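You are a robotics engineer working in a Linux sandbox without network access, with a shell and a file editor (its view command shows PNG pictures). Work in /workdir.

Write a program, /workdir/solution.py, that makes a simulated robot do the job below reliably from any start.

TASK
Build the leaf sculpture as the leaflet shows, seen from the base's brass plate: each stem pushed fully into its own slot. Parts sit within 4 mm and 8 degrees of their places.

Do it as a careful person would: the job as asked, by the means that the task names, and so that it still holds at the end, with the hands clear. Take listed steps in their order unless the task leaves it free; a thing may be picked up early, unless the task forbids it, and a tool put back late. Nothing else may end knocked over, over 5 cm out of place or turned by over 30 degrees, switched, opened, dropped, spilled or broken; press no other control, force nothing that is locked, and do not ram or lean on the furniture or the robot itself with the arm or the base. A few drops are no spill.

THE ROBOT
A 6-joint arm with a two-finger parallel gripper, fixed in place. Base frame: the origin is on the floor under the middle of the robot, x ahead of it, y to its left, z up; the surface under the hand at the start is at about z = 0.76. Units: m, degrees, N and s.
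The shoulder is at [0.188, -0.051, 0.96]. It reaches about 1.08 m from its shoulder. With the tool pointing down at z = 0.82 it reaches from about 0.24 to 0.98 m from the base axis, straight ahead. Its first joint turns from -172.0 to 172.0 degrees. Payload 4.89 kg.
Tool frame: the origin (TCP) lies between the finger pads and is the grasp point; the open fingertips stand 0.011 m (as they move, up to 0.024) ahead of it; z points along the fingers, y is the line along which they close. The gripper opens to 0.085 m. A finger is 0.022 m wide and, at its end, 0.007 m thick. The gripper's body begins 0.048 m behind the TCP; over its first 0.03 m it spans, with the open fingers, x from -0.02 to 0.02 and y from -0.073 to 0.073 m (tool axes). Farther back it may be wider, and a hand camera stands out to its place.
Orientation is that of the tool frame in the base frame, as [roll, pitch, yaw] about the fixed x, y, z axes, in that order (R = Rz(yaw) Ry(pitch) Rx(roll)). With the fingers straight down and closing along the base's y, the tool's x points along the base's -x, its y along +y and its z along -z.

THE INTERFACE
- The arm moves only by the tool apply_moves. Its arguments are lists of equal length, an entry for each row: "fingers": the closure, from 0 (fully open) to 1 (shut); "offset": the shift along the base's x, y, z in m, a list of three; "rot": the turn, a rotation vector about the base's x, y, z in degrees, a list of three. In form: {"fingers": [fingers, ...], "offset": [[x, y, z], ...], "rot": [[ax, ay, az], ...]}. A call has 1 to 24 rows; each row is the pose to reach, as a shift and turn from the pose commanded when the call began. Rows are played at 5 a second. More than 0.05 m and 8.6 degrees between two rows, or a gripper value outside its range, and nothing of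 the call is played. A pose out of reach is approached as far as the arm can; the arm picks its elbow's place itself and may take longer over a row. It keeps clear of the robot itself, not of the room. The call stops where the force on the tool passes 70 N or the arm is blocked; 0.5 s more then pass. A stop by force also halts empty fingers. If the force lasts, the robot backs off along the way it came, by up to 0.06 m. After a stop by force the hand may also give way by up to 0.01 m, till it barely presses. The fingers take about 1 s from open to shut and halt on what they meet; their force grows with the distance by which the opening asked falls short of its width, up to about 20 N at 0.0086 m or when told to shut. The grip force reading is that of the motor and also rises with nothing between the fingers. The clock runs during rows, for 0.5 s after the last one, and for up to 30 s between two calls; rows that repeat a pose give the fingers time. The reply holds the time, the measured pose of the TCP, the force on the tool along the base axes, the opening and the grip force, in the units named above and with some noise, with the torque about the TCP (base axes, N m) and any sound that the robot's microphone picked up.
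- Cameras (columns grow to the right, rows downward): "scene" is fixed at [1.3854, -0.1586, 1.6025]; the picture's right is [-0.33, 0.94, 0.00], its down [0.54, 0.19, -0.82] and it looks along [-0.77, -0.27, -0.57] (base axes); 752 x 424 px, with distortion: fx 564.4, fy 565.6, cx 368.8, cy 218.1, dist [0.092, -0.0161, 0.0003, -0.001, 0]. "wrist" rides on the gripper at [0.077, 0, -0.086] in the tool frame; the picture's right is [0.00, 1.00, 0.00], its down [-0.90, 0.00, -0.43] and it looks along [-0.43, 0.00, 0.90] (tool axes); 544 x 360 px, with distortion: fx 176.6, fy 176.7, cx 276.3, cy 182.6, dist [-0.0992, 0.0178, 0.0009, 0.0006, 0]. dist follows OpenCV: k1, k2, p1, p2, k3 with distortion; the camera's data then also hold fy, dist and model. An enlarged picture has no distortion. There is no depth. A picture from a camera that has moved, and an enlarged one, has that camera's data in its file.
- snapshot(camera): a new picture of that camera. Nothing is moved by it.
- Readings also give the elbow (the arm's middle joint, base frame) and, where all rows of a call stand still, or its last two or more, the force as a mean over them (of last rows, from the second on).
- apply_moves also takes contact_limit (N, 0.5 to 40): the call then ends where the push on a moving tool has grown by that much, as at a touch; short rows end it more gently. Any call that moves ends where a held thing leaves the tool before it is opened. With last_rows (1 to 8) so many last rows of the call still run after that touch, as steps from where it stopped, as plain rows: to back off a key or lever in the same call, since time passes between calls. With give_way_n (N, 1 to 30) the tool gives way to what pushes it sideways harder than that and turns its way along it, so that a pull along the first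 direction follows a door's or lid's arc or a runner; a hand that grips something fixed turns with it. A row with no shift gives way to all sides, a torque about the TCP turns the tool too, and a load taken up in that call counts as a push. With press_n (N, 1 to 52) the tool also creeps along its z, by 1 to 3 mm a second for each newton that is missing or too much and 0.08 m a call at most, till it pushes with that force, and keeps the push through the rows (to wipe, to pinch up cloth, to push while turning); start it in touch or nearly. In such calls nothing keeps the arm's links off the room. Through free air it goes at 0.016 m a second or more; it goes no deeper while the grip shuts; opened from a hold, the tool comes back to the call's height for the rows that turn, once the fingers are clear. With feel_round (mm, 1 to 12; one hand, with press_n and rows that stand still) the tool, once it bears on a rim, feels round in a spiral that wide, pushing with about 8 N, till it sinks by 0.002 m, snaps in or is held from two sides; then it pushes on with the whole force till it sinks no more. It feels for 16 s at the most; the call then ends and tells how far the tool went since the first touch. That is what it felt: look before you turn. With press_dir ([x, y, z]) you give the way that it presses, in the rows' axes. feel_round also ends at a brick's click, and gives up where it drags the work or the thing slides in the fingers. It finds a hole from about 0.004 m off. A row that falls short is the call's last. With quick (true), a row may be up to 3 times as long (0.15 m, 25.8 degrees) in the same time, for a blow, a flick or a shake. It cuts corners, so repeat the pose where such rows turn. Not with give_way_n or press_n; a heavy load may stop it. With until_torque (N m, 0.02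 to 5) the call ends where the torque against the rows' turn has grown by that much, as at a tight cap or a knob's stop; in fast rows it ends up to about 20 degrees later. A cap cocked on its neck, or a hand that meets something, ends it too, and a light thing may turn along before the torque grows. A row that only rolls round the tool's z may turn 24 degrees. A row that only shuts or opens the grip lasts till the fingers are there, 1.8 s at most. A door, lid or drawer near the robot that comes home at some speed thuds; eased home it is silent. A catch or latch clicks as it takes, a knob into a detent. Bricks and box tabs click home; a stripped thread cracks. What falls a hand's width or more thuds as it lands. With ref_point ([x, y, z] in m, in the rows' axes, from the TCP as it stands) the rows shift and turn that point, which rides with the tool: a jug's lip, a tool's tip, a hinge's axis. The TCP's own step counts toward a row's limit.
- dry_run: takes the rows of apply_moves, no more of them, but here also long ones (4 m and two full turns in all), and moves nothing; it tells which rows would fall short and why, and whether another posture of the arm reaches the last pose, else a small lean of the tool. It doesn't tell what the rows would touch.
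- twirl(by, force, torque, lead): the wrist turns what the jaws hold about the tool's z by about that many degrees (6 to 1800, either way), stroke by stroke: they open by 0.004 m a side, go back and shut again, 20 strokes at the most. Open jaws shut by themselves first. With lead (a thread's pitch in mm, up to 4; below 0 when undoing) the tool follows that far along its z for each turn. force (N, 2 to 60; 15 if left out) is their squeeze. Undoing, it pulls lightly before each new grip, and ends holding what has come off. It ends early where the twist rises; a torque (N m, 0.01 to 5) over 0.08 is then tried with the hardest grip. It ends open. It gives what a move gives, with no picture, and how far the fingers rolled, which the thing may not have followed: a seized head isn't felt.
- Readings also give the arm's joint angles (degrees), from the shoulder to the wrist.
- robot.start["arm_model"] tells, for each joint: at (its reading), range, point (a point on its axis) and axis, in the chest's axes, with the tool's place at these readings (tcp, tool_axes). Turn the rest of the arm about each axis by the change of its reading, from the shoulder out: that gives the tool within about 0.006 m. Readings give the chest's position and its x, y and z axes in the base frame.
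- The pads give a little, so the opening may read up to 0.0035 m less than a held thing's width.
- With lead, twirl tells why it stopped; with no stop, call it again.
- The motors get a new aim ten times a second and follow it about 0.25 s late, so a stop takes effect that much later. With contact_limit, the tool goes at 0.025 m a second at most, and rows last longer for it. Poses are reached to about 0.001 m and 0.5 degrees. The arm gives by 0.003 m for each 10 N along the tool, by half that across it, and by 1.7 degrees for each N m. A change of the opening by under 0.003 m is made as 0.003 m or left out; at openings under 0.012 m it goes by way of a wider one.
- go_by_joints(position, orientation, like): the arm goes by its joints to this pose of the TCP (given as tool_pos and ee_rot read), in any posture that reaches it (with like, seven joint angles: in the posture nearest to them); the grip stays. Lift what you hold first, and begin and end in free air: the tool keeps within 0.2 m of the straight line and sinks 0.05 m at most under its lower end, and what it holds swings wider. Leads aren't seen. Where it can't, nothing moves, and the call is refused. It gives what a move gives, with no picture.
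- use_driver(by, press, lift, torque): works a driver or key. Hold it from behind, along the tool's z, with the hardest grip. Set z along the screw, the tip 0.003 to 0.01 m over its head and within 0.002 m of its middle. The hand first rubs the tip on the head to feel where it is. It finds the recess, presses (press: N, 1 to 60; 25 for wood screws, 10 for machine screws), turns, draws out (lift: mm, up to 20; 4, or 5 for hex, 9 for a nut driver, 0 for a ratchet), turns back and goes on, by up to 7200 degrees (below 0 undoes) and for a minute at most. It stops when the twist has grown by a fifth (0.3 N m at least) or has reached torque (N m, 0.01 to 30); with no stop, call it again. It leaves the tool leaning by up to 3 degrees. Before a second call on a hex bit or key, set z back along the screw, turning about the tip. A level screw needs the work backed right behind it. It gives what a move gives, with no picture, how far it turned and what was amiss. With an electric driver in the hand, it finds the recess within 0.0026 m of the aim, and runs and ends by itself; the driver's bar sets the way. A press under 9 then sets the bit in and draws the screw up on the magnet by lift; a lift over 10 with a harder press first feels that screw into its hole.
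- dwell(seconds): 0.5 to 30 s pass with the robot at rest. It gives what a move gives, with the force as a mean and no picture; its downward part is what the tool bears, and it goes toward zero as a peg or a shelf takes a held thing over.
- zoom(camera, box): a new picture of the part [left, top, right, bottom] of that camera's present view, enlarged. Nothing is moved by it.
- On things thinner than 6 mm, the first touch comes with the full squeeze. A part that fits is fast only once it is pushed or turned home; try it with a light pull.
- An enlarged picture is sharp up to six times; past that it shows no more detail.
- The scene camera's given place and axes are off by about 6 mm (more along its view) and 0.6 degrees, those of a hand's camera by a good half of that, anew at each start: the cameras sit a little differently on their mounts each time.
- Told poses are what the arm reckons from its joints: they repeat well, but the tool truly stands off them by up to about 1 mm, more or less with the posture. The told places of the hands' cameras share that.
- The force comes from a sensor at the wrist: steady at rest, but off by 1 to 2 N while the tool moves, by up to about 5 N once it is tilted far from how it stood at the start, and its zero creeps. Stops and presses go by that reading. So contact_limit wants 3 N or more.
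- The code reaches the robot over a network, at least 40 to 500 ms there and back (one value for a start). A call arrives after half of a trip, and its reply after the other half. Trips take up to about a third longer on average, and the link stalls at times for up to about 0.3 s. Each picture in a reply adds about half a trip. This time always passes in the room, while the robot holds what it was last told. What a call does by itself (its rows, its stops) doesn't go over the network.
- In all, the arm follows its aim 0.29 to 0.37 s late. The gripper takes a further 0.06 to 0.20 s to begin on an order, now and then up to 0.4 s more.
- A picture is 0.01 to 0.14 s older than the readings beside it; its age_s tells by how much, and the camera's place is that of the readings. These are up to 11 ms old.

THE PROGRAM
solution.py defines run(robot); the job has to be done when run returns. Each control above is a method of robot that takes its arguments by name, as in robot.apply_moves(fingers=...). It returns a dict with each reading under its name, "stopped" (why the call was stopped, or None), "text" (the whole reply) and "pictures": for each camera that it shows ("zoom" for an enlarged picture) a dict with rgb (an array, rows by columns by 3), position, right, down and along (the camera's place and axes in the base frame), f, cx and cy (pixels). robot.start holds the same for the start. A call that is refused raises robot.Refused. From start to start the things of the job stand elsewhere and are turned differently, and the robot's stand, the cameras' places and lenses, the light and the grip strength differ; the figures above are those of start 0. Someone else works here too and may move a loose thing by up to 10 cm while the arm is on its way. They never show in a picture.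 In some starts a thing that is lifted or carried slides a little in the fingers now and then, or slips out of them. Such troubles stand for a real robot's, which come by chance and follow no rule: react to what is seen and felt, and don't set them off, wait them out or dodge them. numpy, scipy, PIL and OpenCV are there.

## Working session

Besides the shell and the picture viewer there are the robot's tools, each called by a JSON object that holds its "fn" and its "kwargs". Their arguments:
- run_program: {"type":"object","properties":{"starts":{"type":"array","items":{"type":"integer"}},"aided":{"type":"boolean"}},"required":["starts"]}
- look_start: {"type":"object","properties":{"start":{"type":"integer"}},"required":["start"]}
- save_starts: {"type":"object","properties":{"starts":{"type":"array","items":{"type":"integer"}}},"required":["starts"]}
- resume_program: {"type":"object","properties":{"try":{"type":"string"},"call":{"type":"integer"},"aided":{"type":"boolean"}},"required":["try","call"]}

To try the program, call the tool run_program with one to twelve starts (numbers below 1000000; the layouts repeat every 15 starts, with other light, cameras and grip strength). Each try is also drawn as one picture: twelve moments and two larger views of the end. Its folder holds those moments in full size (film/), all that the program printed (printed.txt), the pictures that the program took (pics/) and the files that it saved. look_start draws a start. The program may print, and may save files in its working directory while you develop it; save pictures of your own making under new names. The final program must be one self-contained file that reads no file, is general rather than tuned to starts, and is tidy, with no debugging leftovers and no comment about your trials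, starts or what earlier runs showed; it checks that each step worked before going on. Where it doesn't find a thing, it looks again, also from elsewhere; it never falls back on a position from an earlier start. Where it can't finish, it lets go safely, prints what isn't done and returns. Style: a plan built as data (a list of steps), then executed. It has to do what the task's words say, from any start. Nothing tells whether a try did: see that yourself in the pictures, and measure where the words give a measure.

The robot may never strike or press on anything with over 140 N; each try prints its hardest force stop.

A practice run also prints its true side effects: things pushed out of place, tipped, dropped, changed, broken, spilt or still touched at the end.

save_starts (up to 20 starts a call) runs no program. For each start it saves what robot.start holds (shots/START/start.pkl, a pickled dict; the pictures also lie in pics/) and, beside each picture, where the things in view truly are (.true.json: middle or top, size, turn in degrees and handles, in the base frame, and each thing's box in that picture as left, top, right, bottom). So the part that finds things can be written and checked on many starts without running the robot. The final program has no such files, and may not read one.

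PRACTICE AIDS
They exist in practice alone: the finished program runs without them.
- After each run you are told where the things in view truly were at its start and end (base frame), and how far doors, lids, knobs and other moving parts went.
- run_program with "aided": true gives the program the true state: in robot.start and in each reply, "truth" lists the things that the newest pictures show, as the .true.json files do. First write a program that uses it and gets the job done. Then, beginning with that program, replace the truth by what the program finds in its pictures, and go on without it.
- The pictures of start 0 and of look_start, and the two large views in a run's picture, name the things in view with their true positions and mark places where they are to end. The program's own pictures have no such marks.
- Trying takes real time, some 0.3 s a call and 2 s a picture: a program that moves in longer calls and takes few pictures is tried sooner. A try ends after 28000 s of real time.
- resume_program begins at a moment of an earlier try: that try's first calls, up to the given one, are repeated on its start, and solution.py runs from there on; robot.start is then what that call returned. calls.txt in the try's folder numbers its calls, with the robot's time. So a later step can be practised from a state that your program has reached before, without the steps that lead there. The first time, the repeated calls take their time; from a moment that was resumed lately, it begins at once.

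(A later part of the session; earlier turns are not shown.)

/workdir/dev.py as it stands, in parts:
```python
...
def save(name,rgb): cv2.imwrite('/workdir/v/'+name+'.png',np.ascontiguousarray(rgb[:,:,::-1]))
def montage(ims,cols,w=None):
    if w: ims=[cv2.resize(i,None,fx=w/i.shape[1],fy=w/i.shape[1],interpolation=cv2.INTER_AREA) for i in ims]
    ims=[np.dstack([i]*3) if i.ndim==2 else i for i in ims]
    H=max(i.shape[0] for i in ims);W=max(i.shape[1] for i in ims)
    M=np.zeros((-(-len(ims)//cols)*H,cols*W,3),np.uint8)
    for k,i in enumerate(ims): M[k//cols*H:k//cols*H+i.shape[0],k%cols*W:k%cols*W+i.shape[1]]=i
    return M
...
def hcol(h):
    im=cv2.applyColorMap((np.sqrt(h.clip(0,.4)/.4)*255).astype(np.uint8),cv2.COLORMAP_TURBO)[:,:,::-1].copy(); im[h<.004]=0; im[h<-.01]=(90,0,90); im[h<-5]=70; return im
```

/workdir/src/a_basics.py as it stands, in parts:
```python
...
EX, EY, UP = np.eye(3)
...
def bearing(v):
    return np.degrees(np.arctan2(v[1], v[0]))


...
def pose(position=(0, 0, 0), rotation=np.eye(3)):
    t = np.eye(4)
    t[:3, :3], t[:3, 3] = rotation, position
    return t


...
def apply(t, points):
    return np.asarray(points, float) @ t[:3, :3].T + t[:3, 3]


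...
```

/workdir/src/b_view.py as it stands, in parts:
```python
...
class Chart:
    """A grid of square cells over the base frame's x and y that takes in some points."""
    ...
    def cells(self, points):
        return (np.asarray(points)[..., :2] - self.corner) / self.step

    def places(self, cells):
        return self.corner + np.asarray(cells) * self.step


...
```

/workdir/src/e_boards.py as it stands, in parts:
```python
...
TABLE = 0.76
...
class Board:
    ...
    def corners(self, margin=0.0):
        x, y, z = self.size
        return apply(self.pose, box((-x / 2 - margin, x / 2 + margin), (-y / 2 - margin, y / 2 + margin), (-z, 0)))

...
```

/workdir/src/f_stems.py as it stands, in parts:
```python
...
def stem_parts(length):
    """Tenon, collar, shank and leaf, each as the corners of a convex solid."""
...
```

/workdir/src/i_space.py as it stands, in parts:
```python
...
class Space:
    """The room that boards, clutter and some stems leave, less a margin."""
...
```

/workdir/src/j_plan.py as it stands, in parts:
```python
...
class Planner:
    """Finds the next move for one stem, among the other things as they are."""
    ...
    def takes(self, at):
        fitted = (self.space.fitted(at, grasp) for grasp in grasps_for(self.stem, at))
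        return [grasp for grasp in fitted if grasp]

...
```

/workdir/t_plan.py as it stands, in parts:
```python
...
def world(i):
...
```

```bash
cd /workdir && cat src/g_map.py src/h_eyes.py src/i_space.py src/j_plan.py
```

```text
# ---------------------------------------------------------------------------
# The table and whatever else stands on it
# ---------------------------------------------------------------------------

class DepthMap:
    """The depths seen in two views, of which the second was taken a little farther to the right."""

    def __init__(self, one, other):
        baseline = other.pose[:3, 3] - one.pose[:3, 3]
        ahead = one.pose[:3, 2] - unit(baseline) * (unit(baseline) @ one.pose[:3, 2])
        self.view = copy.copy(one)
        self.view.told = pose(one.pose[:3, 3], axes(ahead, baseline)) @ inverse(one.camera.error)
        self.view.f, self.view.centre, self.view.size = one.f * 0.75, one.centre * 0.75, tuple(
            int(k * 0.75) for k in one.size)
        greys, seen = [], []
        for view in (one, other):
            warp = self.view.lens @ self.view.pose[:3, :3].T @ view.pose[:3, :3] @ np.linalg.inv(view.lens)
            grey = (np.sqrt(cv2.GaussianBlur(view.rgb, (0, 0), 0.7).mean(2)) * 15.9).astype(np.uint8)
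            greys.append(np.pad(cv2.warpPerspective(grey, warp, self.view.size), ((0, 0), (96, 0))))
            seen.append(cv2.erode(cv2.warpPerspective(view.clear, warp, self.view.size), np.ones((7, 7))))
        matcher = cv2.StereoSGBM_create(minDisparity=0, numDisparities=96, blockSize=7, P1=300, P2=3000,
                                        disp12MaxDiff=1, uniquenessRatio=12, speckleWindowSize=300,
                                        speckleRange=1, preFilterCap=31)
        shift = matcher.compute(*greys)[:, 96:].astype(np.float32) / 16
        rows, columns = np.indices(shift.shape)
        partner = np.clip(columns - shift.round().astype(int), 0, shift.shape[1] - 1)
        shift *= (shift > 2) * seen[0] * seen[1][rows, partner] * (partner > 0)
        shift = cv2.dilate(shift, np.ones((5, 5)))
        self.view.clear = (shift > 0).astype(np.uint8)
        self.depths = self.view.f * np.linalg.norm(baseline) / np.maximum(shift, 1e-3)

    def gaps(self, points):
        """How far behind each point the surface seen through it lies; nan where none was seen."""
        pixels, depths = self.view.project(points)
        seen = self.view.shows(pixels)
        columns, rows = pixels.round().astype(int).T * seen
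        return np.where(seen, self.depths[rows, columns] - depths, np.nan)


class Clutter:
    """Where the table is, and the heights of all on it but the stems and the boards.

    Space is free where a view shows bare wood through it or a depth map shows something behind it.
    """

    STEP, HEIGHT = 0.004, 0.36

    def __init__(self, views, depth_maps, boards, stems, area):
        self.chart = chart = Chart(area, 0.0, self.STEP)
        self.table = self.find_table(depth_maps, boards)
        images = []
        for view in views:
            known = view.cover([apply(s.pose, part) for s in stems for part in stem_parts(s.length)], 0.003)
            bare = cv2.medianBlur(shades(view, boards)["bare"], 5)
            images.append(np.dstack([bare, 255 - bare]) * (view.clear & (1 - known))[..., None])
        heights = np.arange(1.5, self.HEIGHT / self.STEP, dtype=np.float32) * self.STEP
        free, strange = np.moveaxis(list(layers(views, images, boards, chart, TABLE + heights)), 3, 0)
        solid = (free < 130 + strange // 6) & (strange > 400)
        cubes = np.argwhere(solid)
        points = np.column_stack([chart.places(cubes[:, :0:-1]), TABLE + heights[cubes[:, 0]]])
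        gaps = np.array([depth_map.gaps(points) for depth_map in depth_maps])
        surface = np.zeros_like(solid)
        surface[tuple(cubes.T)] = (abs(gaps) < 0.01).sum(0) > 1
        solid[tuple(cubes.T)] = (gaps > 0.015).sum(0) <= (abs(gaps) < 0.015).sum(0) // 2
        borne = np.cumsum(~solid, axis=0) <= 4
        solid = ndimage.binary_opening(solid & (borne | surface), np.ones((1, 3, 3)))
        labels = ndimage.label(solid)[0]
        solid &= np.isin(labels, np.unique(labels[:4, ndimage.binary_dilation(self.table, iterations=8)]))
        self.heights = (solid * (heights + self.STEP / 2)[:, None, None]).max(0)

    def find_table(self, depth_maps, boards):
        cells = np.indices(self.chart.size[::-1]).reshape(2, -1).T[:, ::-1]
        gaps = np.array([m.gaps(np.insert(self.chart.places(cells), 2, TABLE, axis=1)) for m in depth_maps])
        level = ((gaps < 0.04).sum(0) > (gaps > 0.1).sum(0)).reshape(self.chart.size[::-1]).astype(np.uint8)
        for step, width in ((cv2.MORPH_CLOSE, 7), (cv2.MORPH_OPEN, 25)):
            level = cv2.morphologyEx(level, step, np.ones((width, width)))
        for board in boards:
            cv2.fillConvexPoly(level, cv2.convexHull(self.chart.cells(board.corners()).astype(np.int32)), 1)
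        return ndimage.binary_fill_holes(level)


class Eyes:
    """Takes views, leaving out what the robot itself hides."""

    def __init__(self, robot, arm):
        self.robot, self.arm = robot, arm
        self.scene, self.wrist = (Camera(name, robot.start["pictures"][name]) for name in ("scene", "wrist"))
        self.mount = inverse(arm.pose) @ told_pose(self.wrist.first)

    def take(self, camera, boxes):
        view = View(camera, [self.robot.zoom(camera=camera.name, box=box_)["pictures"]["zoom"] for box_ in boxes])
        hand, links = self.arm.parts()
        view.hide(hand + links if camera is self.scene else hand[:8], 0.001)
        return view

    def wide(self, camera):
        if camera is self.scene:
            return self.take(camera, [camera.window(camera.size * (u, v), 1.9)
                                      for u in (0.25, 0.75) for v in (0.25, 0.75)])
        return self.take(camera, [camera.window(camera.size * (u, v), 2.7)
                                  for u in (0.335, 0.68) for v in (0.2, 0.54)])

    def close(self, camera, points, detail, most=4):
        """A view of these points, with pixels as small as detail if so many pictures allow it."""
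        told = told_pose(camera.first) if camera is self.scene else self.arm.pose @ self.mount
        distance = np.linalg.norm(np.mean(points, axis=0) - told[:3, 3])
        for zoom in np.clip(distance / detail / camera.first["f"], 1.5, 6) * 0.9 ** np.arange(14):
            boxes = camera.windows(told, points, max(zoom, 1.2))
            if len(boxes) <= most:
                break
        return self.take(camera, boxes[:most])


# ---------------------------------------------------------------------------
# Grasps, and the room that the robot has for them
# ---------------------------------------------------------------------------

STAND_OFF, LIFT = 0.045, 0.04


@lru_cache(maxsize=None)
def stem_beads(length):
    """Points within a stem, how thick it is round each, and which of them lie in the shank."""
    base = length - LEAF
    blade = [(x, 0, base + z, 0.002) for z in np.linspace(0.002, LEAF - 0.002, 13)
             for half in [np.interp(z, *LEAF_PROFILE.T) - 0.002] for x in np.linspace(-half, half, 5)]
    tenon = [(*p, 0.0035) for p in box((-0.003, 0.003), (0,), (0.0035, 0.008, 0.013))]
    collar = [(*p, 0.002) for p in box((-0.0075, 0, 0.0075), (-0.005, 0, 0.005), (0.018,))]
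    shank = [(0, 0, z, SHANK_RADIUS) for z in np.arange(COLLAR_TOP + 0.003, base, 0.003)]
    beads = np.array(tenon + collar + blade + shank)
    return beads[:, :3], beads[:, 3], np.arange(len(beads)) >= len(beads) - len(shank)


@lru_cache(maxsize=None)
def hand_points(opening):
    """Points on the fingers, and on the rest of the hand."""
    def skin(parts, spacing):
        points = np.vstack([np.linspace(a, b, int(np.linalg.norm(b - a) / spacing) + 2) for part in parts
                            for face in part[ConvexHull(part).simplices] for a, b in itertools.combinations(face, 2)])
        return points[np.unique((points / spacing).round(), axis=0, return_index=True)[1]]

    parts = [part * [1, side, 1] for part in finger_parts(opening) for side in (1, -1)]
    return np.vstack([skin(parts[:4], 0.005), *parts[:4]]), skin(parts[4:] + body_parts(), 0.012)


def hand_gaps(tool, opening, points, radii):
    """How far beads are from the fingers, and from the rest of the hand."""
    local = apply(inverse(tool), points)
    local[:, 1] = abs(local[:, 1])
    return [solid.distance(local) - radii for solid in hand_solids(opening)]


@dataclass(frozen=True, eq=False)
class Grasp:
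    tool: np.ndarray  # the tool's pose in the stem's frame
    width: float  # of what comes between the pads
    spare: float  # how much shallower it may be
    cost: float
    key: tuple

    def opening(self, margin):
        return round(self.width + (0.012 if margin > 0.002 else 0.007), 3)


def pinch(place, roll, pitch, flip, depth):
    """The tool's pose in a stem's frame, with the pads' foremost corner so deep past its axis at this place.

    The fingers close across the leaf at roll 0 and lean over it at a pitch above 0; with flip 1 the
    camera is on the tenon's side.
    """
    side, sine, cosine = heading(roll + 90), np.sin(np.radians(pitch)), np.cos(np.radians(pitch))
    z, x = -side * cosine - UP * sine, side * sine - UP * cosine
    tips = UP * place - side * depth + np.sign(pitch) * PAD_HALF_WIDTH * x
    return pose(tips - z * fingertip(0.006), axes(z, flip * x))


@lru_cache(maxsize=None)
def shank_places(length, roll, pitch, depth):
    """Places on the shank where the pads fit between collar and leaf, with the play at each."""
    points, radii, shank = stem_beads(length)
    places = np.arange(COLLAR_TOP + 0.002, length - LEAF, 0.001)
    moved = (points[~shank] - places[:, None, None] * UP).reshape(-1, 3)
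    gaps = [hand_gaps(pinch(0, roll, pitch, 1, depth), opening, moved, np.tile(radii[~shank], len(places)))
            for opening in (0.006, 0.018)]
    play = np.min(gaps, axis=(0, 1)).reshape(len(places), -1).min(1)
    good = np.flatnonzero(play >= max(min(play.max() - 0.0002, 0.004), 0.0012))
    if not len(good):
        return []
    count = int(np.ptp(places[good]) / 0.012) + 1
    chosen = good[np.linspace(0, len(good) - 1, count).astype(int)] if count > 1 else good[[len(good) // 2]]
    return list(zip(places[chosen], play[chosen]))


@lru_cache(maxsize=None)
def grasps_at_roll(length, roll, upright):
    """The ways to hold a stem with the fingers closing along this direction."""
    kinds = []
    askew = abs((roll + 45) % 90 - 45)
    flat = abs((roll + 90) % 180 - 90) < 45
    for pitch, depth in itertools.product((45, 35, 55, 25, 65, 0, -20, -35, -50), (0.008, 0.005)):
        for place, play in shank_places(length, roll, pitch, depth):
            cost = abs(pitch - 45) / 40 + 8 * abs(place - 0.4 * length) + 100 * max(0.004 - play, 0) + (depth < 0.006) / 5
            kinds.append(("shank", place, pitch, depth, 0.006, depth - 0.0025, cost))
    if askew < 16 and not flat:
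        for pitch in (90, 70, 50) if upright else (0, 25, -25, 45):
            depth = 0.011 if upright else 0.008
            kinds.append(("leaf", length - 0.03, pitch, depth, 0.004, depth + 0.008, 1.0 + abs(pitch - 90) / 90))
    if askew < 21 and not upright:
        for pitch in (0, 25, -25):
            width = 0.018 if flat else 0.013
            kinds.append(("collar", 0.017 + pitch / 5000, pitch, 0.006, width, 0.006, 2.5 + abs(pitch) / 50))
            if flat:
                kinds.append(("edges", length - 0.033, pitch, 0.006, 0.036, 0.0055, 3.5 + abs(pitch) / 50))
    points, radii, _ = stem_beads(length)
    grasps = []
    for (kind, place, pitch, depth, width, spare, cost), flip in itertools.product(kinds, (1, -1)):
        tool = pinch(place, roll, pitch, flip, depth)
        if hand_gaps(tool, width, points, radii)[1].min() > 0.002:
            key = (kind, round(place, 2), round(roll / 30), pitch, flip)
            grasps.append(Grasp(tool, width, spare, cost + (flip < 0) / 2, key))
    return grasps


def is_upright(at):
    return at[2, 2] > 0.9


def grasps_for(stem, at):
    """The ways to hold a stem that lies or stands so, the better first."""
    upright = is_upright(at)
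    level = 0 if upright else 5 * round((bearing(at[2, :2]) - 90) / 5)
    rolls = [q + k for q in range(0, 360, 90) for k in (0, 20, -20)] if upright else (0, 10, -10, 20, -20)
    grasps = [replace(grasp, cost=grasp.cost + abs((roll + 45) % 90 - 45) / 12)
              for roll in rolls for grasp in grasps_at_roll(stem.length, (level + roll) % 360, upright)]
    return sorted(grasps, key=lambda grasp: grasp.cost)


class Space:
    """The room that boards, clutter and some stems leave, less a margin."""

    STEP = 0.0015

    def __init__(self, kinematics, clutter, boards, stems, margin):
        self.kinematics, self.margin, self.boards = kinematics, margin, boards
        coarse = clutter.chart
        self.chart = Chart([coarse.corner, coarse.places(np.array(coarse.size) - 1)], 0.0, self.STEP)
        things = cv2.warpAffine(clutter.heights, np.eye(2, 3) * coarse.step / self.STEP, self.chart.size,
                                flags=cv2.INTER_NEAREST)
        self.ground = np.zeros_like(things)
        for board in boards:
            outline = cv2.convexHull(self.chart.cells(board.corners()).round().astype(np.int32))
            cv2.fillConvexPoly(self.ground, outline, board.size[2])
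        self.fine = np.maximum(self.grown(self.ground, margin), self.grown(things + 0.003 * (things > 0), margin))
        self.rough = np.maximum(self.grown(self.ground, 0.003 + margin), self.grown(things, 0.006 + 2 * margin))
        self.points, self.radii = np.zeros((0, 3)), np.zeros(0)
        self.all = np.maximum(self.ground, things)
        self.add(stems)

    def add(self, stems):
        self.points = np.vstack([self.points] + [apply(s.pose, stem_beads(s.length)[0]) for s in stems])
        self.radii = np.concatenate([self.radii] + [stem_beads(s.length)[1] for s in stems])
        self.all = self.all.copy()
        np.maximum.at(self.all, self.index(self.points), self.points[:, 2] + self.radii - TABLE)
        self.wide, self.far = self.grown(self.all, 0.012 + 2 * self.margin), self.grown(self.all, 0.06)

    def grown(self, heights, margin):
        cells = int(margin / self.STEP + 0.5)
        shape = cv2.MORPH_ELLIPSE if cells < 6 else cv2.MORPH_RECT
        return cv2.dilate(heights, cv2.getStructuringElement(shape, (2 * cells + 1,) * 2))

    def index(self, points):
        cells = np.clip(self.chart.cells(points) + 0.5, 0, np.array(self.chart.size) - 1).astype(int)
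        return cells[..., 1], cells[..., 0]

    def above(self, heights, points):
        """How far these points keep above a map of heights."""
        return (points[..., 2] - TABLE - heights[self.index(points)]).min(-1)

    def arm_clear(self, tool):
        q = self.kinematics.joints(tool)
        if q is None:
            return False
        places = self.kinematics.chain(q)[0][2:]
        return self.above(self.far, np.linspace(places[:-1], places[1:], 5).reshape(-1, 3)) > 0.06

    def hand_clear(self, tool, opening):
        fingers, body = (apply(tool, points) for points in hand_points(opening))
        if self.above(self.fine, fingers) < 0 or self.above(self.rough, body) < 0.003 + self.margin:
            return False
        near = np.linalg.norm(self.points - apply(tool, -0.07 * UP), axis=1) < 0.16
        if near.any():
            fingers, body = hand_gaps(tool, opening, self.points[near], self.radii[near])
            if fingers.min() < self.margin or body.min() < self.margin + 0.001:
                return False
        return self.arm_clear(tool)

    def sunk(self, tool, opening):
        """How far the tool would have to rise for its fingers to clear what lies under them."""
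        return 0.0005 - self.above(self.fine, apply(tool, hand_points(opening)[0]))

    def workable(self, tool, grasp):
        """Whether the open hand can come and go along its axis, and the shut one from above."""
        opening = grasp.opening(self.margin)
        return (self.hand_clear(tool, opening)
                and all(self.hand_clear(tool @ pose(-k * UP), opening) for k in (0.02, STAND_OFF))
                and all(self.hand_clear(shifted(tool, k * UP), grasp.width) for k in (0.02, LIFT)))

    def fitted(self, at, grasp):
        """This grasp on a stem at this pose, made as shallow as it has to be; or None."""
        tool = at @ grasp.tool
        rise = max(self.sunk(tool, grasp.opening(self.margin)), 0)
        if rise > grasp.spare or not self.workable(shifted(tool, rise * UP), grasp):
            return None
        return replace(grasp, tool=inverse(at) @ shifted(tool, rise * UP), spare=grasp.spare - rise)

    def stem_clear(self, stem, at):
        points = apply(at, stem_beads(stem.length)[0])
        return not len(self.points) or cKDTree(self.points).query(points)[0].min() > 0.006

    def route(self, arm, a, b, opening, load=np.zeros((0, 3))):
        """Poses to go through from a to b, as low as is safe, with these points in the hand; or None."""
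        body = np.vstack([*hand_points(opening), load])
        for z in np.arange(max(a[2, 3], b[2, 3]), TABLE + 0.5, 0.025):
            ends = [self.kinematics.nearby(shifted(end, (z - end[2, 3]) * UP)) for end in (a, b)]
            if any(end is None for end in ends):
                continue
            if not all(self.hand_clear(row, opening) for end, top in zip((a, b), ends)
                       for row in arm.rows_between(end, top, 0.5)[1:]):
                continue
            rows = arm.rows_between(*ends, 0.4)
            lowest = [self.above(self.wide, apply(row, body)) for row in ends + rows]
            if min(lowest) > 0.008 + 2 * self.margin and all(map(self.arm_clear, rows)):
                return [*ends, b]
        return None


# ---------------------------------------------------------------------------
# Planning. A stem goes to its slot in one move if a grasp suits both places. Otherwise it is first
# laid down afresh or stood in a hole of the block, where it can be taken another way.
# ---------------------------------------------------------------------------

MARGINS = (0.004, 0.0022, 0.0008)
MOVE_COST = 2.0


@dataclass
class Place:
    pose: np.ndarray
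    board: Board = None
    hole: int = None


@dataclass
class Move:
    stem: Stem
    grasp: Grasp
    place: Place
    margin: float


def hole_places(board, hole):
    return [Place(seat(board, hole) @ pose(rotation=turn(UP, half)), board, hole) for half in (0, 180)]


def lying(stem, middle, towards, roll):
    """The pose of a stem at rest on the table, on a face (roll 0 or 180) or on an edge."""
    low, far, high = (0.0065, stem.length - 0.002, 0.002) if roll % 180 == 0 else (0.009, stem.length - 0.033, 0.018)
    z = unit(heading(towards) + UP * (high - low) / (far - 0.018))
    collar = np.array([*middle[:2], TABLE + low]) - heading(towards) * (stem.length / 2 - 0.018)
    return pose(collar - 0.018 * z, axes(z, heading(towards + 90)) @ turn(UP, roll))


class Planner:
    """Finds the next move for one stem, among the other things as they are."""

    def __init__(self, space, clutter, stem, slot, failed):
        self.space, self.clutter, self.stem, self.failed = space, clutter, stem, failed
        self.base, self.block = space.boards
        self.slot = hole_places(self.base, slot)

    def takes(self, at):
        fitted = (self.space.fitted(at, grasp) for grasp in grasps_for(self.stem, at))
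        return [grasp for grasp in fitted if grasp]

    def puts(self, grasp, place):
        tool = place.pose @ grasp.tool
        if place.board:
            return grasp.key[0] in ("shank", "leaf") and self.space.workable(tool, grasp)
        rise = max(self.space.sunk(tool, grasp.opening(self.space.margin)), 0)
        return rise < 0.007 and self.space.workable(shifted(tool, rise * UP), grasp)

    def holes(self):
        """The free holes of the block, those nearer to the robot first."""
        places = [place for hole in range(len(self.block.holes)) for place in hole_places(self.block, hole)
                  if self.space.stem_clear(self.stem, place.pose)]
        return sorted(places, key=lambda place: np.linalg.norm(place.pose[:3, 3] - self.space.kinematics.origin))

    def spots(self, rolls, avoid=None):
        """Free places to lie on the table, the roomier and nearer first."""
        space, stem, chart = self.space, self.stem, self.clutter.chart
        taken = space.all > 0
        if avoid is not None:
            taken[space.index(avoid)] = True
        room = cv2.distanceTransform((~taken).astype(np.uint8), cv2.DIST_L2, 3) * space.STEP
        edge = cv2.distanceTransform(np.pad(self.clutter.table, 1).astype(np.uint8), cv2.DIST_L2, 3) * chart.step
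        middles = chart.places(np.argwhere(self.clutter.table[::5, ::5])[:, ::-1] * 5)
        detour = sum(np.linalg.norm(middles - at[:2, 3], axis=1) for at in (stem.pose, self.slot[0].pose))
        ranked = []
        for towards in range(0, 360, 30):
            points = middles[:, None] + np.linspace(-0.5, 0.5, 9)[:, None] * stem.length * heading(towards)[:2]
            free = room[space.index(points)].min(1)
            inside = sample(edge, chart.cells(points) + 1)
            cost = detour - 8 * np.minimum(free, 0.06) - 3 * np.minimum(inside.min(1), 0.12)
            cost[(free < 0.03) | (inside.min(1) < 0.045) | (inside[:, 4] < 0.07)] = np.inf
            for _ in range(5):
                k = cost.argmin()
                if np.isfinite(cost[k]):
                    ranked.append((cost[k], towards, middles[k]))
                cost[np.linalg.norm(middles - middles[k], axis=1) < 0.09] = np.inf
        return [Place(lying(stem, middle, towards, roll))
                for _, towards, middle in sorted(ranked, key=lambda spot: spot[0]) for roll in rolls]

    def onward(self, places, goals, most):
        """Those of these places from which one move leads to one of the goals, with that move's cost."""
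        suited = {}
        for place in places:
            side = is_upright(place.pose) or round(bearing(place.pose[2, :2]) / 90) % 4 + 2
            if side not in suited:
                good = (g for g in grasps_for(self.stem, place.pose) if any(self.puts(g, goal) for goal in goals))
                suited[side] = list(itertools.islice(good, most))
            grasp = next((g for g in suited[side] if self.space.fitted(place.pose, g)), None)
            if grasp:
                yield place, grasp.cost

    def best(self, grasps, places):
        """The cheapest way into one of these places, which come with the cost of going on from them."""
        found = []
        for rank, (place, cost) in enumerate(places):
            grasp = next((g for g in grasps if self.puts(g, place)), None)
            if grasp:
                found.append((grasp.cost + cost + rank / 20, Move(self.stem, grasp, place, self.space.margin)))
            if len(found) == 6:
                break
        return min(found, key=lambda way: way[0], default=(np.inf, None))

    def next_move(self, avoid=None):
        """The best first move and the cost of the whole way; with points to avoid, only a move aside."""
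        grasps = [g for g in self.takes(self.stem.pose) if g.key not in self.failed]
        if not grasps:
            return np.inf, None
        ways = [self.best(grasps, [(place, 0) for place in self.slot]) if avoid is None else (np.inf, None)]
        if ways[0][0] > MOVE_COST + 1:
            level = round(bearing(self.stem.pose[2, :2]) / 90) % 2
            spots = self.spots((0, 180) if level or is_upright(self.stem.pose) else (0, 180, 90, 270), avoid)
            holes = list(self.onward(self.holes(), self.slot, 12))
            spots = [place for place in spots if any(self.puts(g, place) for g in grasps[:25])]
            ways.append(self.best(grasps, ((p, c + MOVE_COST) for p, c in self.onward(spots, self.slot, 12))))
            ways.append(self.best(grasps, [(p, c + MOVE_COST + 0.5) for p, c in holes]))
            if not any(move for _, move in ways):
                further = self.onward(spots, [place for place, _ in holes[:6]], 12)
                ways.append(self.best(grasps, ((p, c + 2 * MOVE_COST + 2) for p, c in further)))
        return min(ways, key=lambda way: way[0])


def lies_on(upper, lower):
    """Whether lifting one stem would lift the other."""
    (a, ra, _), (b, rb, _) = stem_beads(upper.length), stem_beads(lower.length)
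    gaps = apply(upper.pose, a)[:, None] - apply(lower.pose, b)
    over = np.linalg.norm(gaps[..., :2], axis=2) < ra[:, None] + rb - 0.0005
    return over.any() and not is_upright(upper.pose) and np.median(gaps[..., 2][over]) > 0.002
```

```bash
cd /workdir && cat collect.py dev.py t_plan.py watchdog.py mock.py; ls runs | tail -50
```

```text
import pickle
def run(robot):
    arm=Arm(robot); eyes=Eyes(robot,arm); K=arm.kinematics
    base,block=sculpture_base(),packing_block()
    whole=eyes.wide(eyes.scene); views=[whole]; pairs=[]
    for b in (base,block): n,b.pose=b.match(dark_spots([whole],Chart(K.origin,1.0,0.0015),b.top))
    a,b=base.pose[:3,3]*[1,1,0],block.pose[:3,3]*[1,1,0]
    along=unit(b-a); away=np.cross(UP,along); away*=np.sign(away@(b-K.origin))
    arm.set_opening(0.085)
    arm.through([pose([*arm.pose[:2,3],1.08],arm.pose[:3,:3])])
    line=np.linspace(a-0.13*along,b+0.2*along,5); step=pose(0.04*EY)
    for side,off,lean,row in((-1,-.17,.3,line),(1,.11,0,line[::-1])):
        R=axes(-UP+lean*away,side*away)
        for k,p in enumerate(row):
            t=K.nearby(pose(p+away*off+UP*1.16-R@eyes.mount[:3,3],R),(0,12,-12,24,-24),step)
            arm.through([t]); views.append(eyes.wide(eyes.wrist))
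            if side<0 or k%2:
                arm.through([t@step]); pairs.append((views[-1],eyes.wide(eyes.wrist)))
            if side<0 and k==0:
                pts=np.array([b+along*x+away*y+UP*.77 for x in np.linspace(-.3,.32,12) for y in np.linspace(-.2,.28,10) if np.hypot(x,y)<0.34])
                views.append(eyes.close(eyes.scene,pts,.0008,6))
    def dump(v): return dict(v.__dict__,camera=v.camera.name)
    pickle.dump(dict(start=dict(robot.start),views=[dump(v) for v in views],pairs=[(views.index(p),dump(q)) for p,q in pairs],rough=(base.pose,block.pose)),open('data.pkl','wb'))
import glob,pickle,time,sys,os
exec(''.join(open(f).read() for f in sorted(glob.glob('/workdir/src/[a-y]*.py'))))
def load(i):
    f=glob.glob(f'/workdir/runs/01[34]_start{i+15}/data.pkl')[0]
    d=pickle.load(open(f,'rb')); st=d['start']
    d['cams']={k:Camera(k,st['pictures'][k]) for k in('scene','wrist')}
    d['T']={t['name']:t for t in st['truth']}
    d['views']=[]
    for s in d['shots']:
        v=View(d['cams'][s['cam']],s['pics']); v.tag=s['tag']; v.tool=s['tool']; v.opening=s['opening']; d['views'].append(v)
    return d
def save(name,rgb): cv2.imwrite('/workdir/v/'+name+'.png',np.ascontiguousarray(rgb[:,:,::-1]))
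def montage(ims,cols,w=None):
    if w: ims=[cv2.resize(i,None,fx=w/i.shape[1],fy=w/i.shape[1],interpolation=cv2.INTER_AREA) for i in ims]
    ims=[np.dstack([i]*3) if i.ndim==2 else i for i in ims]
    H=max(i.shape[0] for i in ims);W=max(i.shape[1] for i in ims)
    M=np.zeros((-(-len(ims)//cols)*H,cols*W,3),np.uint8)
    for k,i in enumerate(ims): M[k//cols*H:k//cols*H+i.shape[0],k%cols*W:k%cols*W+i.shape[1]]=i
    return M
def loadc(i):
    d=load(i); c=pickle.load(open(f'/workdir/v/cal{i}.pkl','rb'))
    for k in('wrist','scene'): d['cams'][k].error=c[k]
    d['base'],d['block']=sculpture_base(),packing_block(); d['base'].pose=c['base']; d['block'].pose=c['block']
    for v in d['views']:
        if v.camera.name=='wrist':
            P=finger_parts(v.opening)[:3]; v.hide([apply(v.tool,p*[1,s,1]) for p in P for s in(1,-1)],.002)
    d['S']=[v for v in d['views'] if v.tag=='survey']
    for c in d['cams'].values(): c.table_colour=np.median(np.vstack([v.rgb[v.clear>0][::11] for v in d['S'] if v.camera is c]),0).astype(np.float32)
    return d
def draw(im,view,thing,col=(255,0,255),sc=1):
    for p in view.project(apply(thing.pose,thing.outline(view)[0]))[0]:
        cv2.circle(im,tuple(np.round(np.clip(p*sc+(sc-1)/2,-1e4,1e4)*16).astype(int)),10,col,-1,cv2.LINE_AA,4)
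def truth_poses(t):
    L=t['size'][2]; out=[]; c=np.array(t['centre'])
    w=max(t['foot_top_z'][1]-t['foot_top_z'][0],0)
    for az in range(0,360,10):
        z=heading(az)*np.sin(np.radians(t['tilt']))+UP*np.cos(np.radians(t['tilt']))
        for r in range(0,180,15):
            R=axes(z,heading(az+90))@turn(UP,r); out.append(pose(c-z*L/2,R))
        if t['tilt']<1: break
    return out
def load2(n,find=True):
    f=glob.glob(f'/workdir/runs/*_start{n}/data.pkl')[0]; cache=f'/workdir/v/w{n}.pkl'
    d=pickle.load(open(f,'rb')); st=d['start']; d['T']={t['name']:t for t in st['truth']}
    C=d['cams']={k:Camera(k,st['pictures'][k]) for k in('scene','wrist')}
    def mk(x):
        v=View.__new__(View); v.__dict__.update(x); v.camera=C[x['camera']]; return v
    V=d['views']=[mk(x) for x in d['views']]; d['pairs']=[(V[k],mk(x)) for k,x in d['pairs']]
    W=[v for v in V if v.camera.name=='wrist']; S=[v for v in V if v.camera.name=='scene']; d['S']=W+S[1:]
    for c in C.values(): c.table_colour=np.median(np.vstack([v.rgb[v.clear>0][::11] for v in d['S'] if v.camera is c]),0).astype(np.float32)
    B=d['B']=base,block=sculpture_base(),packing_block(); d['base'],d['block']=B
    d['stems']=[Stem(a,c,B) for a in LENGTHS for c in COLOURS]
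    if os.path.exists(cache):
        base.pose,block.pose,C['wrist'].error,C['scene'].error,P=pickle.load(open(cache,'rb'))
        for s,p in zip(d['stems'],P): s.pose=p
        return d
    for b,r in zip(B,d['rough']): m,b.pose=b.match(dark_spots(W,Chart(r[:3,3],0.3,0.001),b.top))
    calibrate(C['wrist'],B,W,.025,True); calibrate(C['scene'],B,S,.06,False)
    T=d['T']['sculpture base']; print(n,'base err',np.round((base.pose[:2,3]-T['centre'][:2])*1e3,1),end=' ')
    find_stems(d['stems'],d['S'],np.vstack([base.corners(.1),block.corners(.27)]))
    for s in d['stems']:
        t=d['T'].get(f'{s.size} {s.colour} leaf stem')
        print('MISSING' if s.pose is None else '%.2f/%.0f'%(s.quality,1e3*np.linalg.norm(apply(s.pose,UP*s.length/2)-t['centre']) if t else -1),end=' ')
    print()
    pickle.dump((base.pose,block.pose,C['wrist'].error,C['scene'].error,[s.pose for s in d['stems']]),open(cache,'wb'))
    return d
def hcol(h):
    im=cv2.applyColorMap((np.sqrt(h.clip(0,.4)/.4)*255).astype(np.uint8),cv2.COLORMAP_TURBO)[:,:,::-1].copy(); im[h<.004]=0; im[h<-.01]=(90,0,90); im[h<-5]=70; return im
exec(open('dev.py').read())
ORDER=[('short gold',0),('short black',4),('short green',7),('medium green',2),('medium gold',6),('medium black',8),('tall black',1),('tall gold',3),('tall green',5)]
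def world(i):
    f=f'v/c{i}.pkl'
    if os.path.exists(f): return pickle.load(open(f,'rb'))
    if i>=15:
        d=load2(i); B=d['B']; st=[s for s in d['stems'] if s.pose is not None]
        c=Clutter(d['views'],[DepthMap(*p) for p in d['pairs']],B,st,np.vstack([d['base'].corners(.28),d['block'].corners(.35)]))
    else:
        d=loadc(i); B=(d['base'],d['block']); st=[Stem(*n.split()[:2],B,p) for n,p in pickle.load(open(f'v/found{i}.pkl','rb')).items() if p is not None]
        c=Clutter.__new__(Clutter); c.chart=Chart(np.vstack([B[0].corners(.28),B[1].corners(.35)]),0,.004)
        P=c.chart.places(np.indices(c.chart.size[::-1]).transpose(1,2,0)[...,::-1]); away=EX if i==3 else -EY
        c.table=(P-B[1].pose[:2,3])@away[:2]>-.15; c.heights=np.zeros(c.table.shape,np.float32)
        for v in d['views']: shades(v,B)
        im=[]
        for view in d['S']:
            known = view.cover([apply(s.pose, part) for s in st for part in stem_parts(s.length)], 0.003); bare = cv2.medianBlur(view.shades["bare"], 5)
            im.append(np.dstack([bare, 255 - bare]) * (view.clear & (1 - known))[..., None])
        hs=np.arange(1.5,10,dtype=np.float32)*.004; fr,sg=np.moveaxis(list(layers(d['S'],im,B,c.chart,TABLE+hs)),3,0)
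        so=ndimage.binary_opening((fr<130+sg//6)&(sg>400),np.ones((1,3,3))); so&=np.cumsum(~so,0)<=1; c.heights=(so*(hs+.002)[:,None,None]).max(0)*c.table
    w=(Kinematics(d['start']),c,B,st); pickle.dump(w,open(f,'wb')); return w
if __name__=='__main__':
  for i in map(int,sys.argv[1:]):
    K,c,B,st=world(i); N={s.name[:-5]:s for s in st}; slot={N[n]:k for n,k in ORDER if n in N}; t0=time.time(); out=[]
    def plan(s,avoid=None,without=()):
        best=(np.inf,None)
        for k,m in enumerate(MARGINS):
            if best[0]<k*1.5+.5: break
            cost,mv=Planner(Space(K,c,B,[o for o in st if o is not s and o not in without],m),c,s,slot[s],()).next_move(avoid)
            if cost+1.5*k<best[0]: best=(cost+1.5*k,mv)
        return best
    for s,k in slot.items():
        for it in range(5):
            t=s
            for _ in range(3): t=next((o for o in st if o is not t and lies_on(o,t)),t)
            cost,mv=plan(t,None if t is s else apply(s.pose,stem_beads(s.length)[0]))
            if mv is None: out.append(f'**STUCK {t.name}**'); s.pose=seat(B[0],k); break
            kind='lay' if mv.place.board is None else 'SLOT' if mv.place.board is B[0] else 'hole'
            g=mv.grasp.key; out.append(f"{'' if t is s else '('+t.name[:-5]+')'}{kind}:{g[0][:2]}{g[3]}{'f' if g[4]<0 else ''}m{MARGINS.index(mv.margin)}/{cost:.1f}")
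            t.pose=mv.place.pose
            if kind=='SLOT': break
        out.append('|')
    print(i,' '.join(out),'%.0fs'%(time.time()-t0),flush=True)
import threading as _th, os as _os
def _bark():
    print('WATCHDOG',flush=True); _os._exit(3)
_t=_th.Timer(WATCH,_bark); _t.daemon=True; _t.start()
import pickle,json,sys,numpy as np
from scipy.spatial.transform import Rotation as Ro
class Mock:
    def __init__(s,i):
        s.start=pickle.load(open(f'/workdir/shots/{i}/start.pkl','rb')); s.start['truth']=json.load(open(f'/workdir/shots/{i}/pics/000_scene.true.json'))['things']; s.r=dict(s.start); s.n=0;s.z=0
    def apply_moves(s,fingers,offset,rot,**k):
        o=np.array([[0,0,0]]+offset); R=Ro.from_rotvec([[0,0,0]]+rot,degrees=True)
        assert len(fingers)<=24 and np.linalg.norm(np.diff(o,axis=0),axis=1).max()<=.05 and np.degrees((R[1:]*R[:-1].inv()).magnitude()).max()<=8.6
        s.r=dict(s.r,tool_pos=list(np.array(s.r['tool_pos'])+o[-1]),ee_rot=list((R[-1]*Ro.from_euler('xyz',s.r['ee_rot'],degrees=True)).as_euler('xyz',degrees=True))); s.n+=1
        return s.r
    def zoom(s,camera,box):
        s.z+=1; return {'pictures':{'zoom':s.start['pictures'][camera]}}
if __name__=='__main__':
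    import os; os.chdir('/tmp'); g={}; exec(open('/workdir/solution.py').read(),g)
    for i in map(int,sys.argv[1:]):
        m=Mock(i); g['run'](m); print(i,m.n,m.z,end='; ')
002_start1
003_start13
004_start13
005_start0
005_start1
005_start10
005_start11
005_start2
005_start3
005_start4
005_start5
005_start6
005_start7
005_start8
005_start9
006_start13
007_start13
008_start13
009_start13
010_start13
011_start10
011_start3
012_start10
013_start15
013_start16
013_start17
013_start18
013_start19
013_start20
013_start21
013_start22
013_start23
013_start24
013_start25
013_start26
014_start27
014_start28
014_start29
015_start30
015_start33
015_start34
015_start35
015_start38
015_start41
016_start45
016_start49
016_start50
016_start56
```

```bash
cd /workdir && export OMP_NUM_THREADS=1 OPENBLAS_NUM_THREADS=1; (timeout 550 python3 t_plan.py 0 1 2 3 4 5 6 7 > v/plan_a.txt 2>&1 & timeout 550 python3 t_plan.py 8 9 10 11 12 13 14 > v/plan_b.txt 2>&1; wait); cat v/plan_a.txt v/plan_b.txt
```

```text
0 (tall black)lay:sh-35m0/4.3 lay:co0m0/4.9 SLOT:sh45m0/0.4 | lay:co0m1/7.3 SLOT:sh45m0/0.4 | SLOT:sh45fm1/3.3 | SLOT:sh45m0/0.0 | lay:sh0m0/3.2 SLOT:sh45m0/0.0 | SLOT:sh35fm0/0.9 | SLOT:sh25m0/0.9 | **STUCK tall gold stem** | lay:sh0m0/3.5 SLOT:sh55m0/0.3 | 20s
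1 SLOT:sh45fm0/0.9 | **STUCK short black stem** | lay:sh-35fm0/5.4 SLOT:sh45m0/0.4 | SLOT:sh35fm1/2.6 | lay:co-25m0/5.8 SLOT:sh45m0/0.0 | lay:sh0m0/3.2 SLOT:sh45m0/0.0 | lay:co0m0/5.0 SLOT:sh55m1/2.3 | lay:sh0m0/3.4 SLOT:sh45m0/0.1 | lay:sh-20m0/3.9 SLOT:sh45m0/0.1 | 29s
2 lay:co0m0/5.0 SLOT:sh45m0/0.4 | lay:ed0m0/5.9 SLOT:sh45m0/0.4 | (medium black)lay:sh0m0/3.3 lay:sh-35m0/4.9 SLOT:sh45m0/0.4 | **STUCK medium green stem** | lay:sh0m0/3.2 SLOT:sh45m0/0.0 | SLOT:sh45m0/1.0 | SLOT:sh45fm0/0.7 | SLOT:sh45m0/0.0 | 13s
3 SLOT:sh45fm0/0.9 | lay:ed0m1/8.3 SLOT:sh45m0/0.5 | lay:co0m0/4.9 SLOT:sh45m0/0.5 | lay:sh0m0/3.7 SLOT:sh45fm0/0.5 | SLOT:sh55fm0/0.9 | hole:sh45m0/2.6 SLOT:sh45m0/0.1 | SLOT:sh35fm0/1.1 | SLOT:sh25fm0/1.2 | lay:sh0m2/6.3 SLOT:sh25fm0/1.1 | 16s
4 lay:ed0m0/5.9 SLOT:sh45m0/0.4 | lay:co0m0/5.2 SLOT:sh55m0/0.8 | lay:co0m0/5.4 SLOT:sh45fm0/1.0 | lay:sh-20m0/3.9 SLOT:sh45m0/0.0 | SLOT:le90m0/1.0 | **STUCK medium black stem** | lay:sh0m0/3.5 SLOT:sh45m0/0.3 | SLOT:sh0fm0/1.8 | SLOT:sh45fm0/0.8 | 25s
5 SLOT:le45m0/1.5 | **STUCK short black stem** | lay:co0m0/5.8 SLOT:sh45m0/0.4 | lay:sh0fm0/4.1 SLOT:sh45m0/0.3 | SLOT:sh35m0/0.5 | SLOT:sh45m0/0.0 | SLOT:sh55m0/0.3 | lay:sh0m0/3.2 SLOT:sh45m0/0.0 | SLOT:sh55m0/0.8 | 14s
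6 lay:sh-35m0/4.9 SLOT:sh45m0/0.5 | SLOT:sh45m2/4.3 | **STUCK short green stem** | lay:sh-20m0/4.1 SLOT:sh45m0/0.1 | SLOT:sh45m0/0.4 | lay:sh0m0/4.2 SLOT:sh45m0/0.1 | SLOT:sh45m1/2.1 | SLOT:sh45m1/2.1 | lay:sh0m0/3.4 SLOT:sh45m0/0.1 | 19s
7 lay:co0m0/5.4 SLOT:sh45fm0/0.9 | lay:ed0m1/7.4 SLOT:sh45m0/0.4 | **STUCK short green stem** | (tall green)lay:sh-20m0/3.7 **STUCK medium green stem** | lay:sh25m0/2.7 SLOT:sh45m0/0.0 | SLOT:sh45m0/0.1 | lay:sh45m0/2.8 SLOT:sh55m0/0.5 | lay:sh-35m0/4.6 SLOT:sh45m0/0.1 | SLOT:sh45m0/0.1 | 16s
8 (medium green)lay:sh0m0/3.3 lay:sh-35m0/4.9 SLOT:sh45m0/0.4 | lay:sh45m0/3.4 SLOT:sh45fm0/1.0 | lay:co0fm0/5.9 SLOT:sh45fm0/1.0 | SLOT:sh45m0/0.3 | hole:sh35m0/3.7 SLOT:sh55fm0/0.9 | lay:sh-20m2/7.9 hole:sh45m0/2.6 SLOT:sh45m0/0.1 | SLOT:sh45m0/1.1 | SLOT:sh55m0/0.3 | SLOT:sh25fm2/5.1 | 31s
9 lay:co-25m0/6.3 SLOT:sh45m0/0.4 | SLOT:le45m0/1.5 | **STUCK short green stem** | SLOT:sh25fm0/1.1 | lay:sh0m0/3.3 SLOT:sh45m0/0.1 | SLOT:sh45m0/0.1 | SLOT:sh25fm0/1.1 | lay:sh-20m0/4.3 SLOT:sh55m0/0.3 | lay:sh-20m0/3.7 SLOT:sh45m0/0.1 | 19s
10 **STUCK medium black stem** | lay:sh-35m0/4.9 SLOT:sh45m0/0.4 | (medium black)lay:sh25m0/3.7 lay:co0m0/4.9 SLOT:sh45m0/0.4 | SLOT:sh45m0/0.3 | SLOT:sh35m0/0.5 | SLOT:sh45m0/0.0 | lay:sh0m0/3.4 SLOT:sh45m0/0.3 | SLOT:sh45m0/1.0 | SLOT:sh45m0/0.0 | 20s
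11 (medium black)lay:sh25m0/2.9 **STUCK short gold stem** | lay:co-25m0/5.4 SLOT:sh45m0/0.4 | **STUCK short green stem** | (tall black)lay:sh0m0/5.1 SLOT:sh35m0/0.3 | lay:sh25m0/2.6 SLOT:sh45m0/0.0 | SLOT:sh55m0/0.3 | SLOT:sh45m0/0.1 | SLOT:sh45m0/0.3 | lay:sh0m0/3.7 SLOT:sh45fm0/0.6 | 19s
12 **STUCK short gold stem** | **STUCK short black stem** | lay:co0m0/5.0 SLOT:sh45m0/0.4 | SLOT:sh45m1/2.5 | lay:sh-20m0/4.0 SLOT:sh45m0/0.0 | SLOT:sh0fm0/1.6 | SLOT:sh25fm0/2.9 | **STUCK tall gold stem** | lay:ed-25m0/6.0 SLOT:sh45m0/0.1 | 14s
13 lay:sh-35m0/4.9 SLOT:sh45m0/0.4 | SLOT:sh45m0/0.4 | **STUCK short green stem** | lay:co25m0/5.9 SLOT:sh45m0/0.0 | SLOT:sh0fm1/4.1 | hole:sh25fm0/3.6 SLOT:sh45m0/0.1 | SLOT:sh45m0/0.2 | lay:sh0m0/3.4 SLOT:sh45m0/0.3 | lay:sh-20m0/4.7 SLOT:sh45m0/0.1 | 27s
14 (tall green)lay:sh35m0/2.5 SLOT:sh45fm0/1.0 | **STUCK short black stem** | lay:sh-35m0/4.9 SLOT:sh45m0/0.5 | SLOT:le25m0/1.7 | SLOT:sh65m0/0.8 | lay:sh0m0/3.4 SLOT:sh55m0/0.3 | lay:sh-20m0/4.6 SLOT:sh45fm0/0.6 | lay:sh-20fm0/4.9 SLOT:sh55m0/0.3 | SLOT:sh35m0/0.3 | 22s
```

```bash
cd /workdir && ls v | head -150; ls runs/002_start1 runs/003_start13 runs/005_start0 runs/005_start0/pics
```

```text
a.png
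c0.pkl
c1.pkl
c10.pkl
c11.pkl
c12.pkl
c13.pkl
c14.pkl
c2.pkl
c3.pkl
c4.pkl
c45.pkl
c49.pkl
c5.pkl
c50.pkl
c56.pkl
c6.pkl
c7.pkl
c8.pkl
c9.pkl
cal0.pkl
cal1.pkl
cal10.pkl
cal11.pkl
cal12.pkl
cal13.pkl
cal14.pkl
cal2.pkl
cal3.pkl
cal4.pkl
cal5.pkl
cal6.pkl
cal7.pkl
cal8.pkl
cal9.pkl
col.pkl
found0.pkl
found1.pkl
found10.pkl
found11.pkl
found12.pkl
found13.pkl
found14.pkl
found2.pkl
found3.pkl
found4.pkl
found5.pkl
found6.pkl
found7.pkl
found8.pkl
found9.pkl
m0.png
m1.png
m2.png
m3.png
o1
o2
plan_a.txt
plan_b.txt
ref0.pkl
ref1.pkl
ref10.pkl
ref11.pkl
ref12.pkl
ref13.pkl
ref14.pkl
ref2.pkl
ref3.pkl
ref4.pkl
ref5.pkl
ref6.pkl
ref7.pkl
ref8.pkl
ref9.pkl
t0.png
t1.png
t2.png
w30.pkl
w33.pkl
w35.pkl
w38.pkl
w41.pkl
w45.pkl
w49.pkl
w50.pkl
w56.pkl
runs/002_start1:
pics

runs/003_start13:
film
film.png
pics
printed.txt
solution.py

runs/005_start0:
calls.txt
film
film.png
pics
printed.txt
solution.py

runs/005_start0/pics:
000_scene.json
000_scene.png
000_wrist.json
000_wrist.png
001_zoom.json
001_zoom.png
```

View /workdir/runs/005_start0/pics/001_zoom.png

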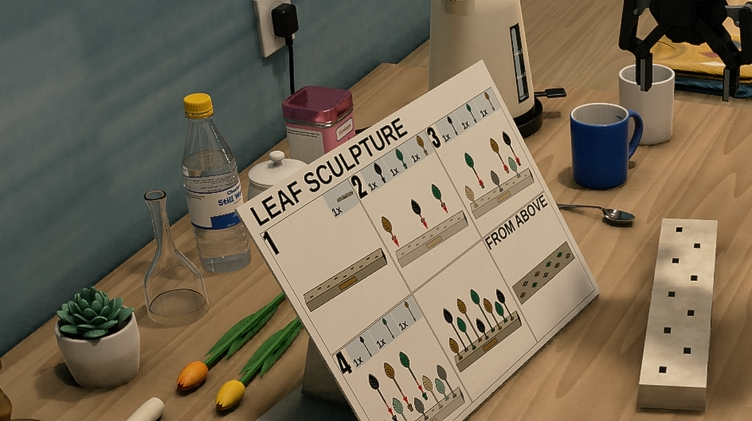

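View /workdir/start0/pics/000_scene.png

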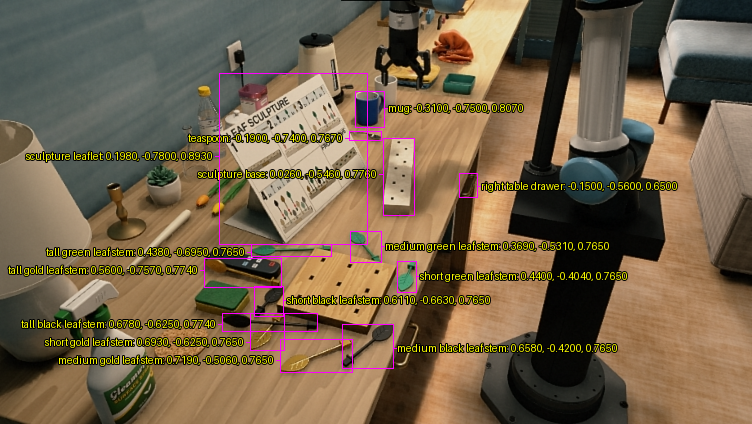

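```bash
cd /workdir && cat > t_stuck.py <<'E'
exec(open('t_plan.py').read().split("if __name__")[0])
cases=[(0,'tall gold'),(1,'short black'),(2,'medium green'),(4,'medium black'),(5,'short black'),(6,'short green'),(7,'short green'),(7,'medium green'),(9,'short green'),(10,'medium black'),(11,'short gold'),(11,'short green'),(12,'short gold'),(12,'short black'),(12,'tall gold'),(13,'short green'),(14,'short black'),(45,'tall gold'),(49,'medium black'),(50,'short green')]
ims=[]
for i,name in cases:
    K,c,B,st=world(i); N={s.name[:-5]:s for s in st}; s=N[name]
    mid=apply(s.pose,UP*s.length/2); ch=Chart(mid,0.125,0.0008)
    P=ch.places(np.indices(ch.size[::-1]).transpose(1,2,0)[...,::-1]); ix=np.clip(c.chart.cells(P)+.5,0,np.array(c.chart.size)-1).astype(int)
    im=np.full((*ch.size[::-1],3),235,np.uint8); im[~c.table[ix[...,1],ix[...,0]]]=190; h=c.heights[ix[...,1],ix[...,0]]; im[h>0]=hcol(h)[h>0]
    for b in B: cv2.fillConvexPoly(im,cv2.convexHull(ch.cells(b.corners()).astype(np.int32)),(200,170,130))
    for o in sorted(st,key=lambda o:apply(o.pose,UP*o.length/2)[2]):
        for p in stem_parts(o.length):
            hull=cv2.convexHull((ch.cells(apply(o.pose,p))*16).astype(np.int32))
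            cv2.fillConvexPoly(im,hull,dict(gold=(200,160,0),green=(0,130,60),black=(30,30,30))[o.colour],cv2.LINE_AA,4)
            if o is s: cv2.polylines(im,[hull],True,(255,0,0),1,cv2.LINE_AA,4)
    im=np.ascontiguousarray(im[::-1])
    res=[]
    for others,cl in (([o for o in st if o is not s],c),([],c)):
        sp=Space(K,cl,B,others,.0008); res.append(len(Planner(sp,c,s,0,()).takes(s.pose)))
    cv2.putText(im,f'{i} {name} {res} r{np.linalg.norm(mid[:2]-K.origin[:2]):.2f}',(2,14),0,.45,(0,0,255),1,cv2.LINE_AA)
    cv2.putText(im,'z %.0f %.0f roll %.0f'%(1e3*(s.pose[2,3]-TABLE),1e3*(apply(s.pose,UP*s.length)[2]-TABLE),bearing(s.pose[2,:2])),(2,30),0,.45,(0,0,255),1,cv2.LINE_AA)
    im[-1]=0; im[:,-1]=0; ims.append(im)
save('a',montage(ims,5))
E
export OMP_NUM_THREADS=1 OPENBLAS_NUM_THREADS=1; timeout 500 python3 t_stuck.py
```

```text
(no output)
```

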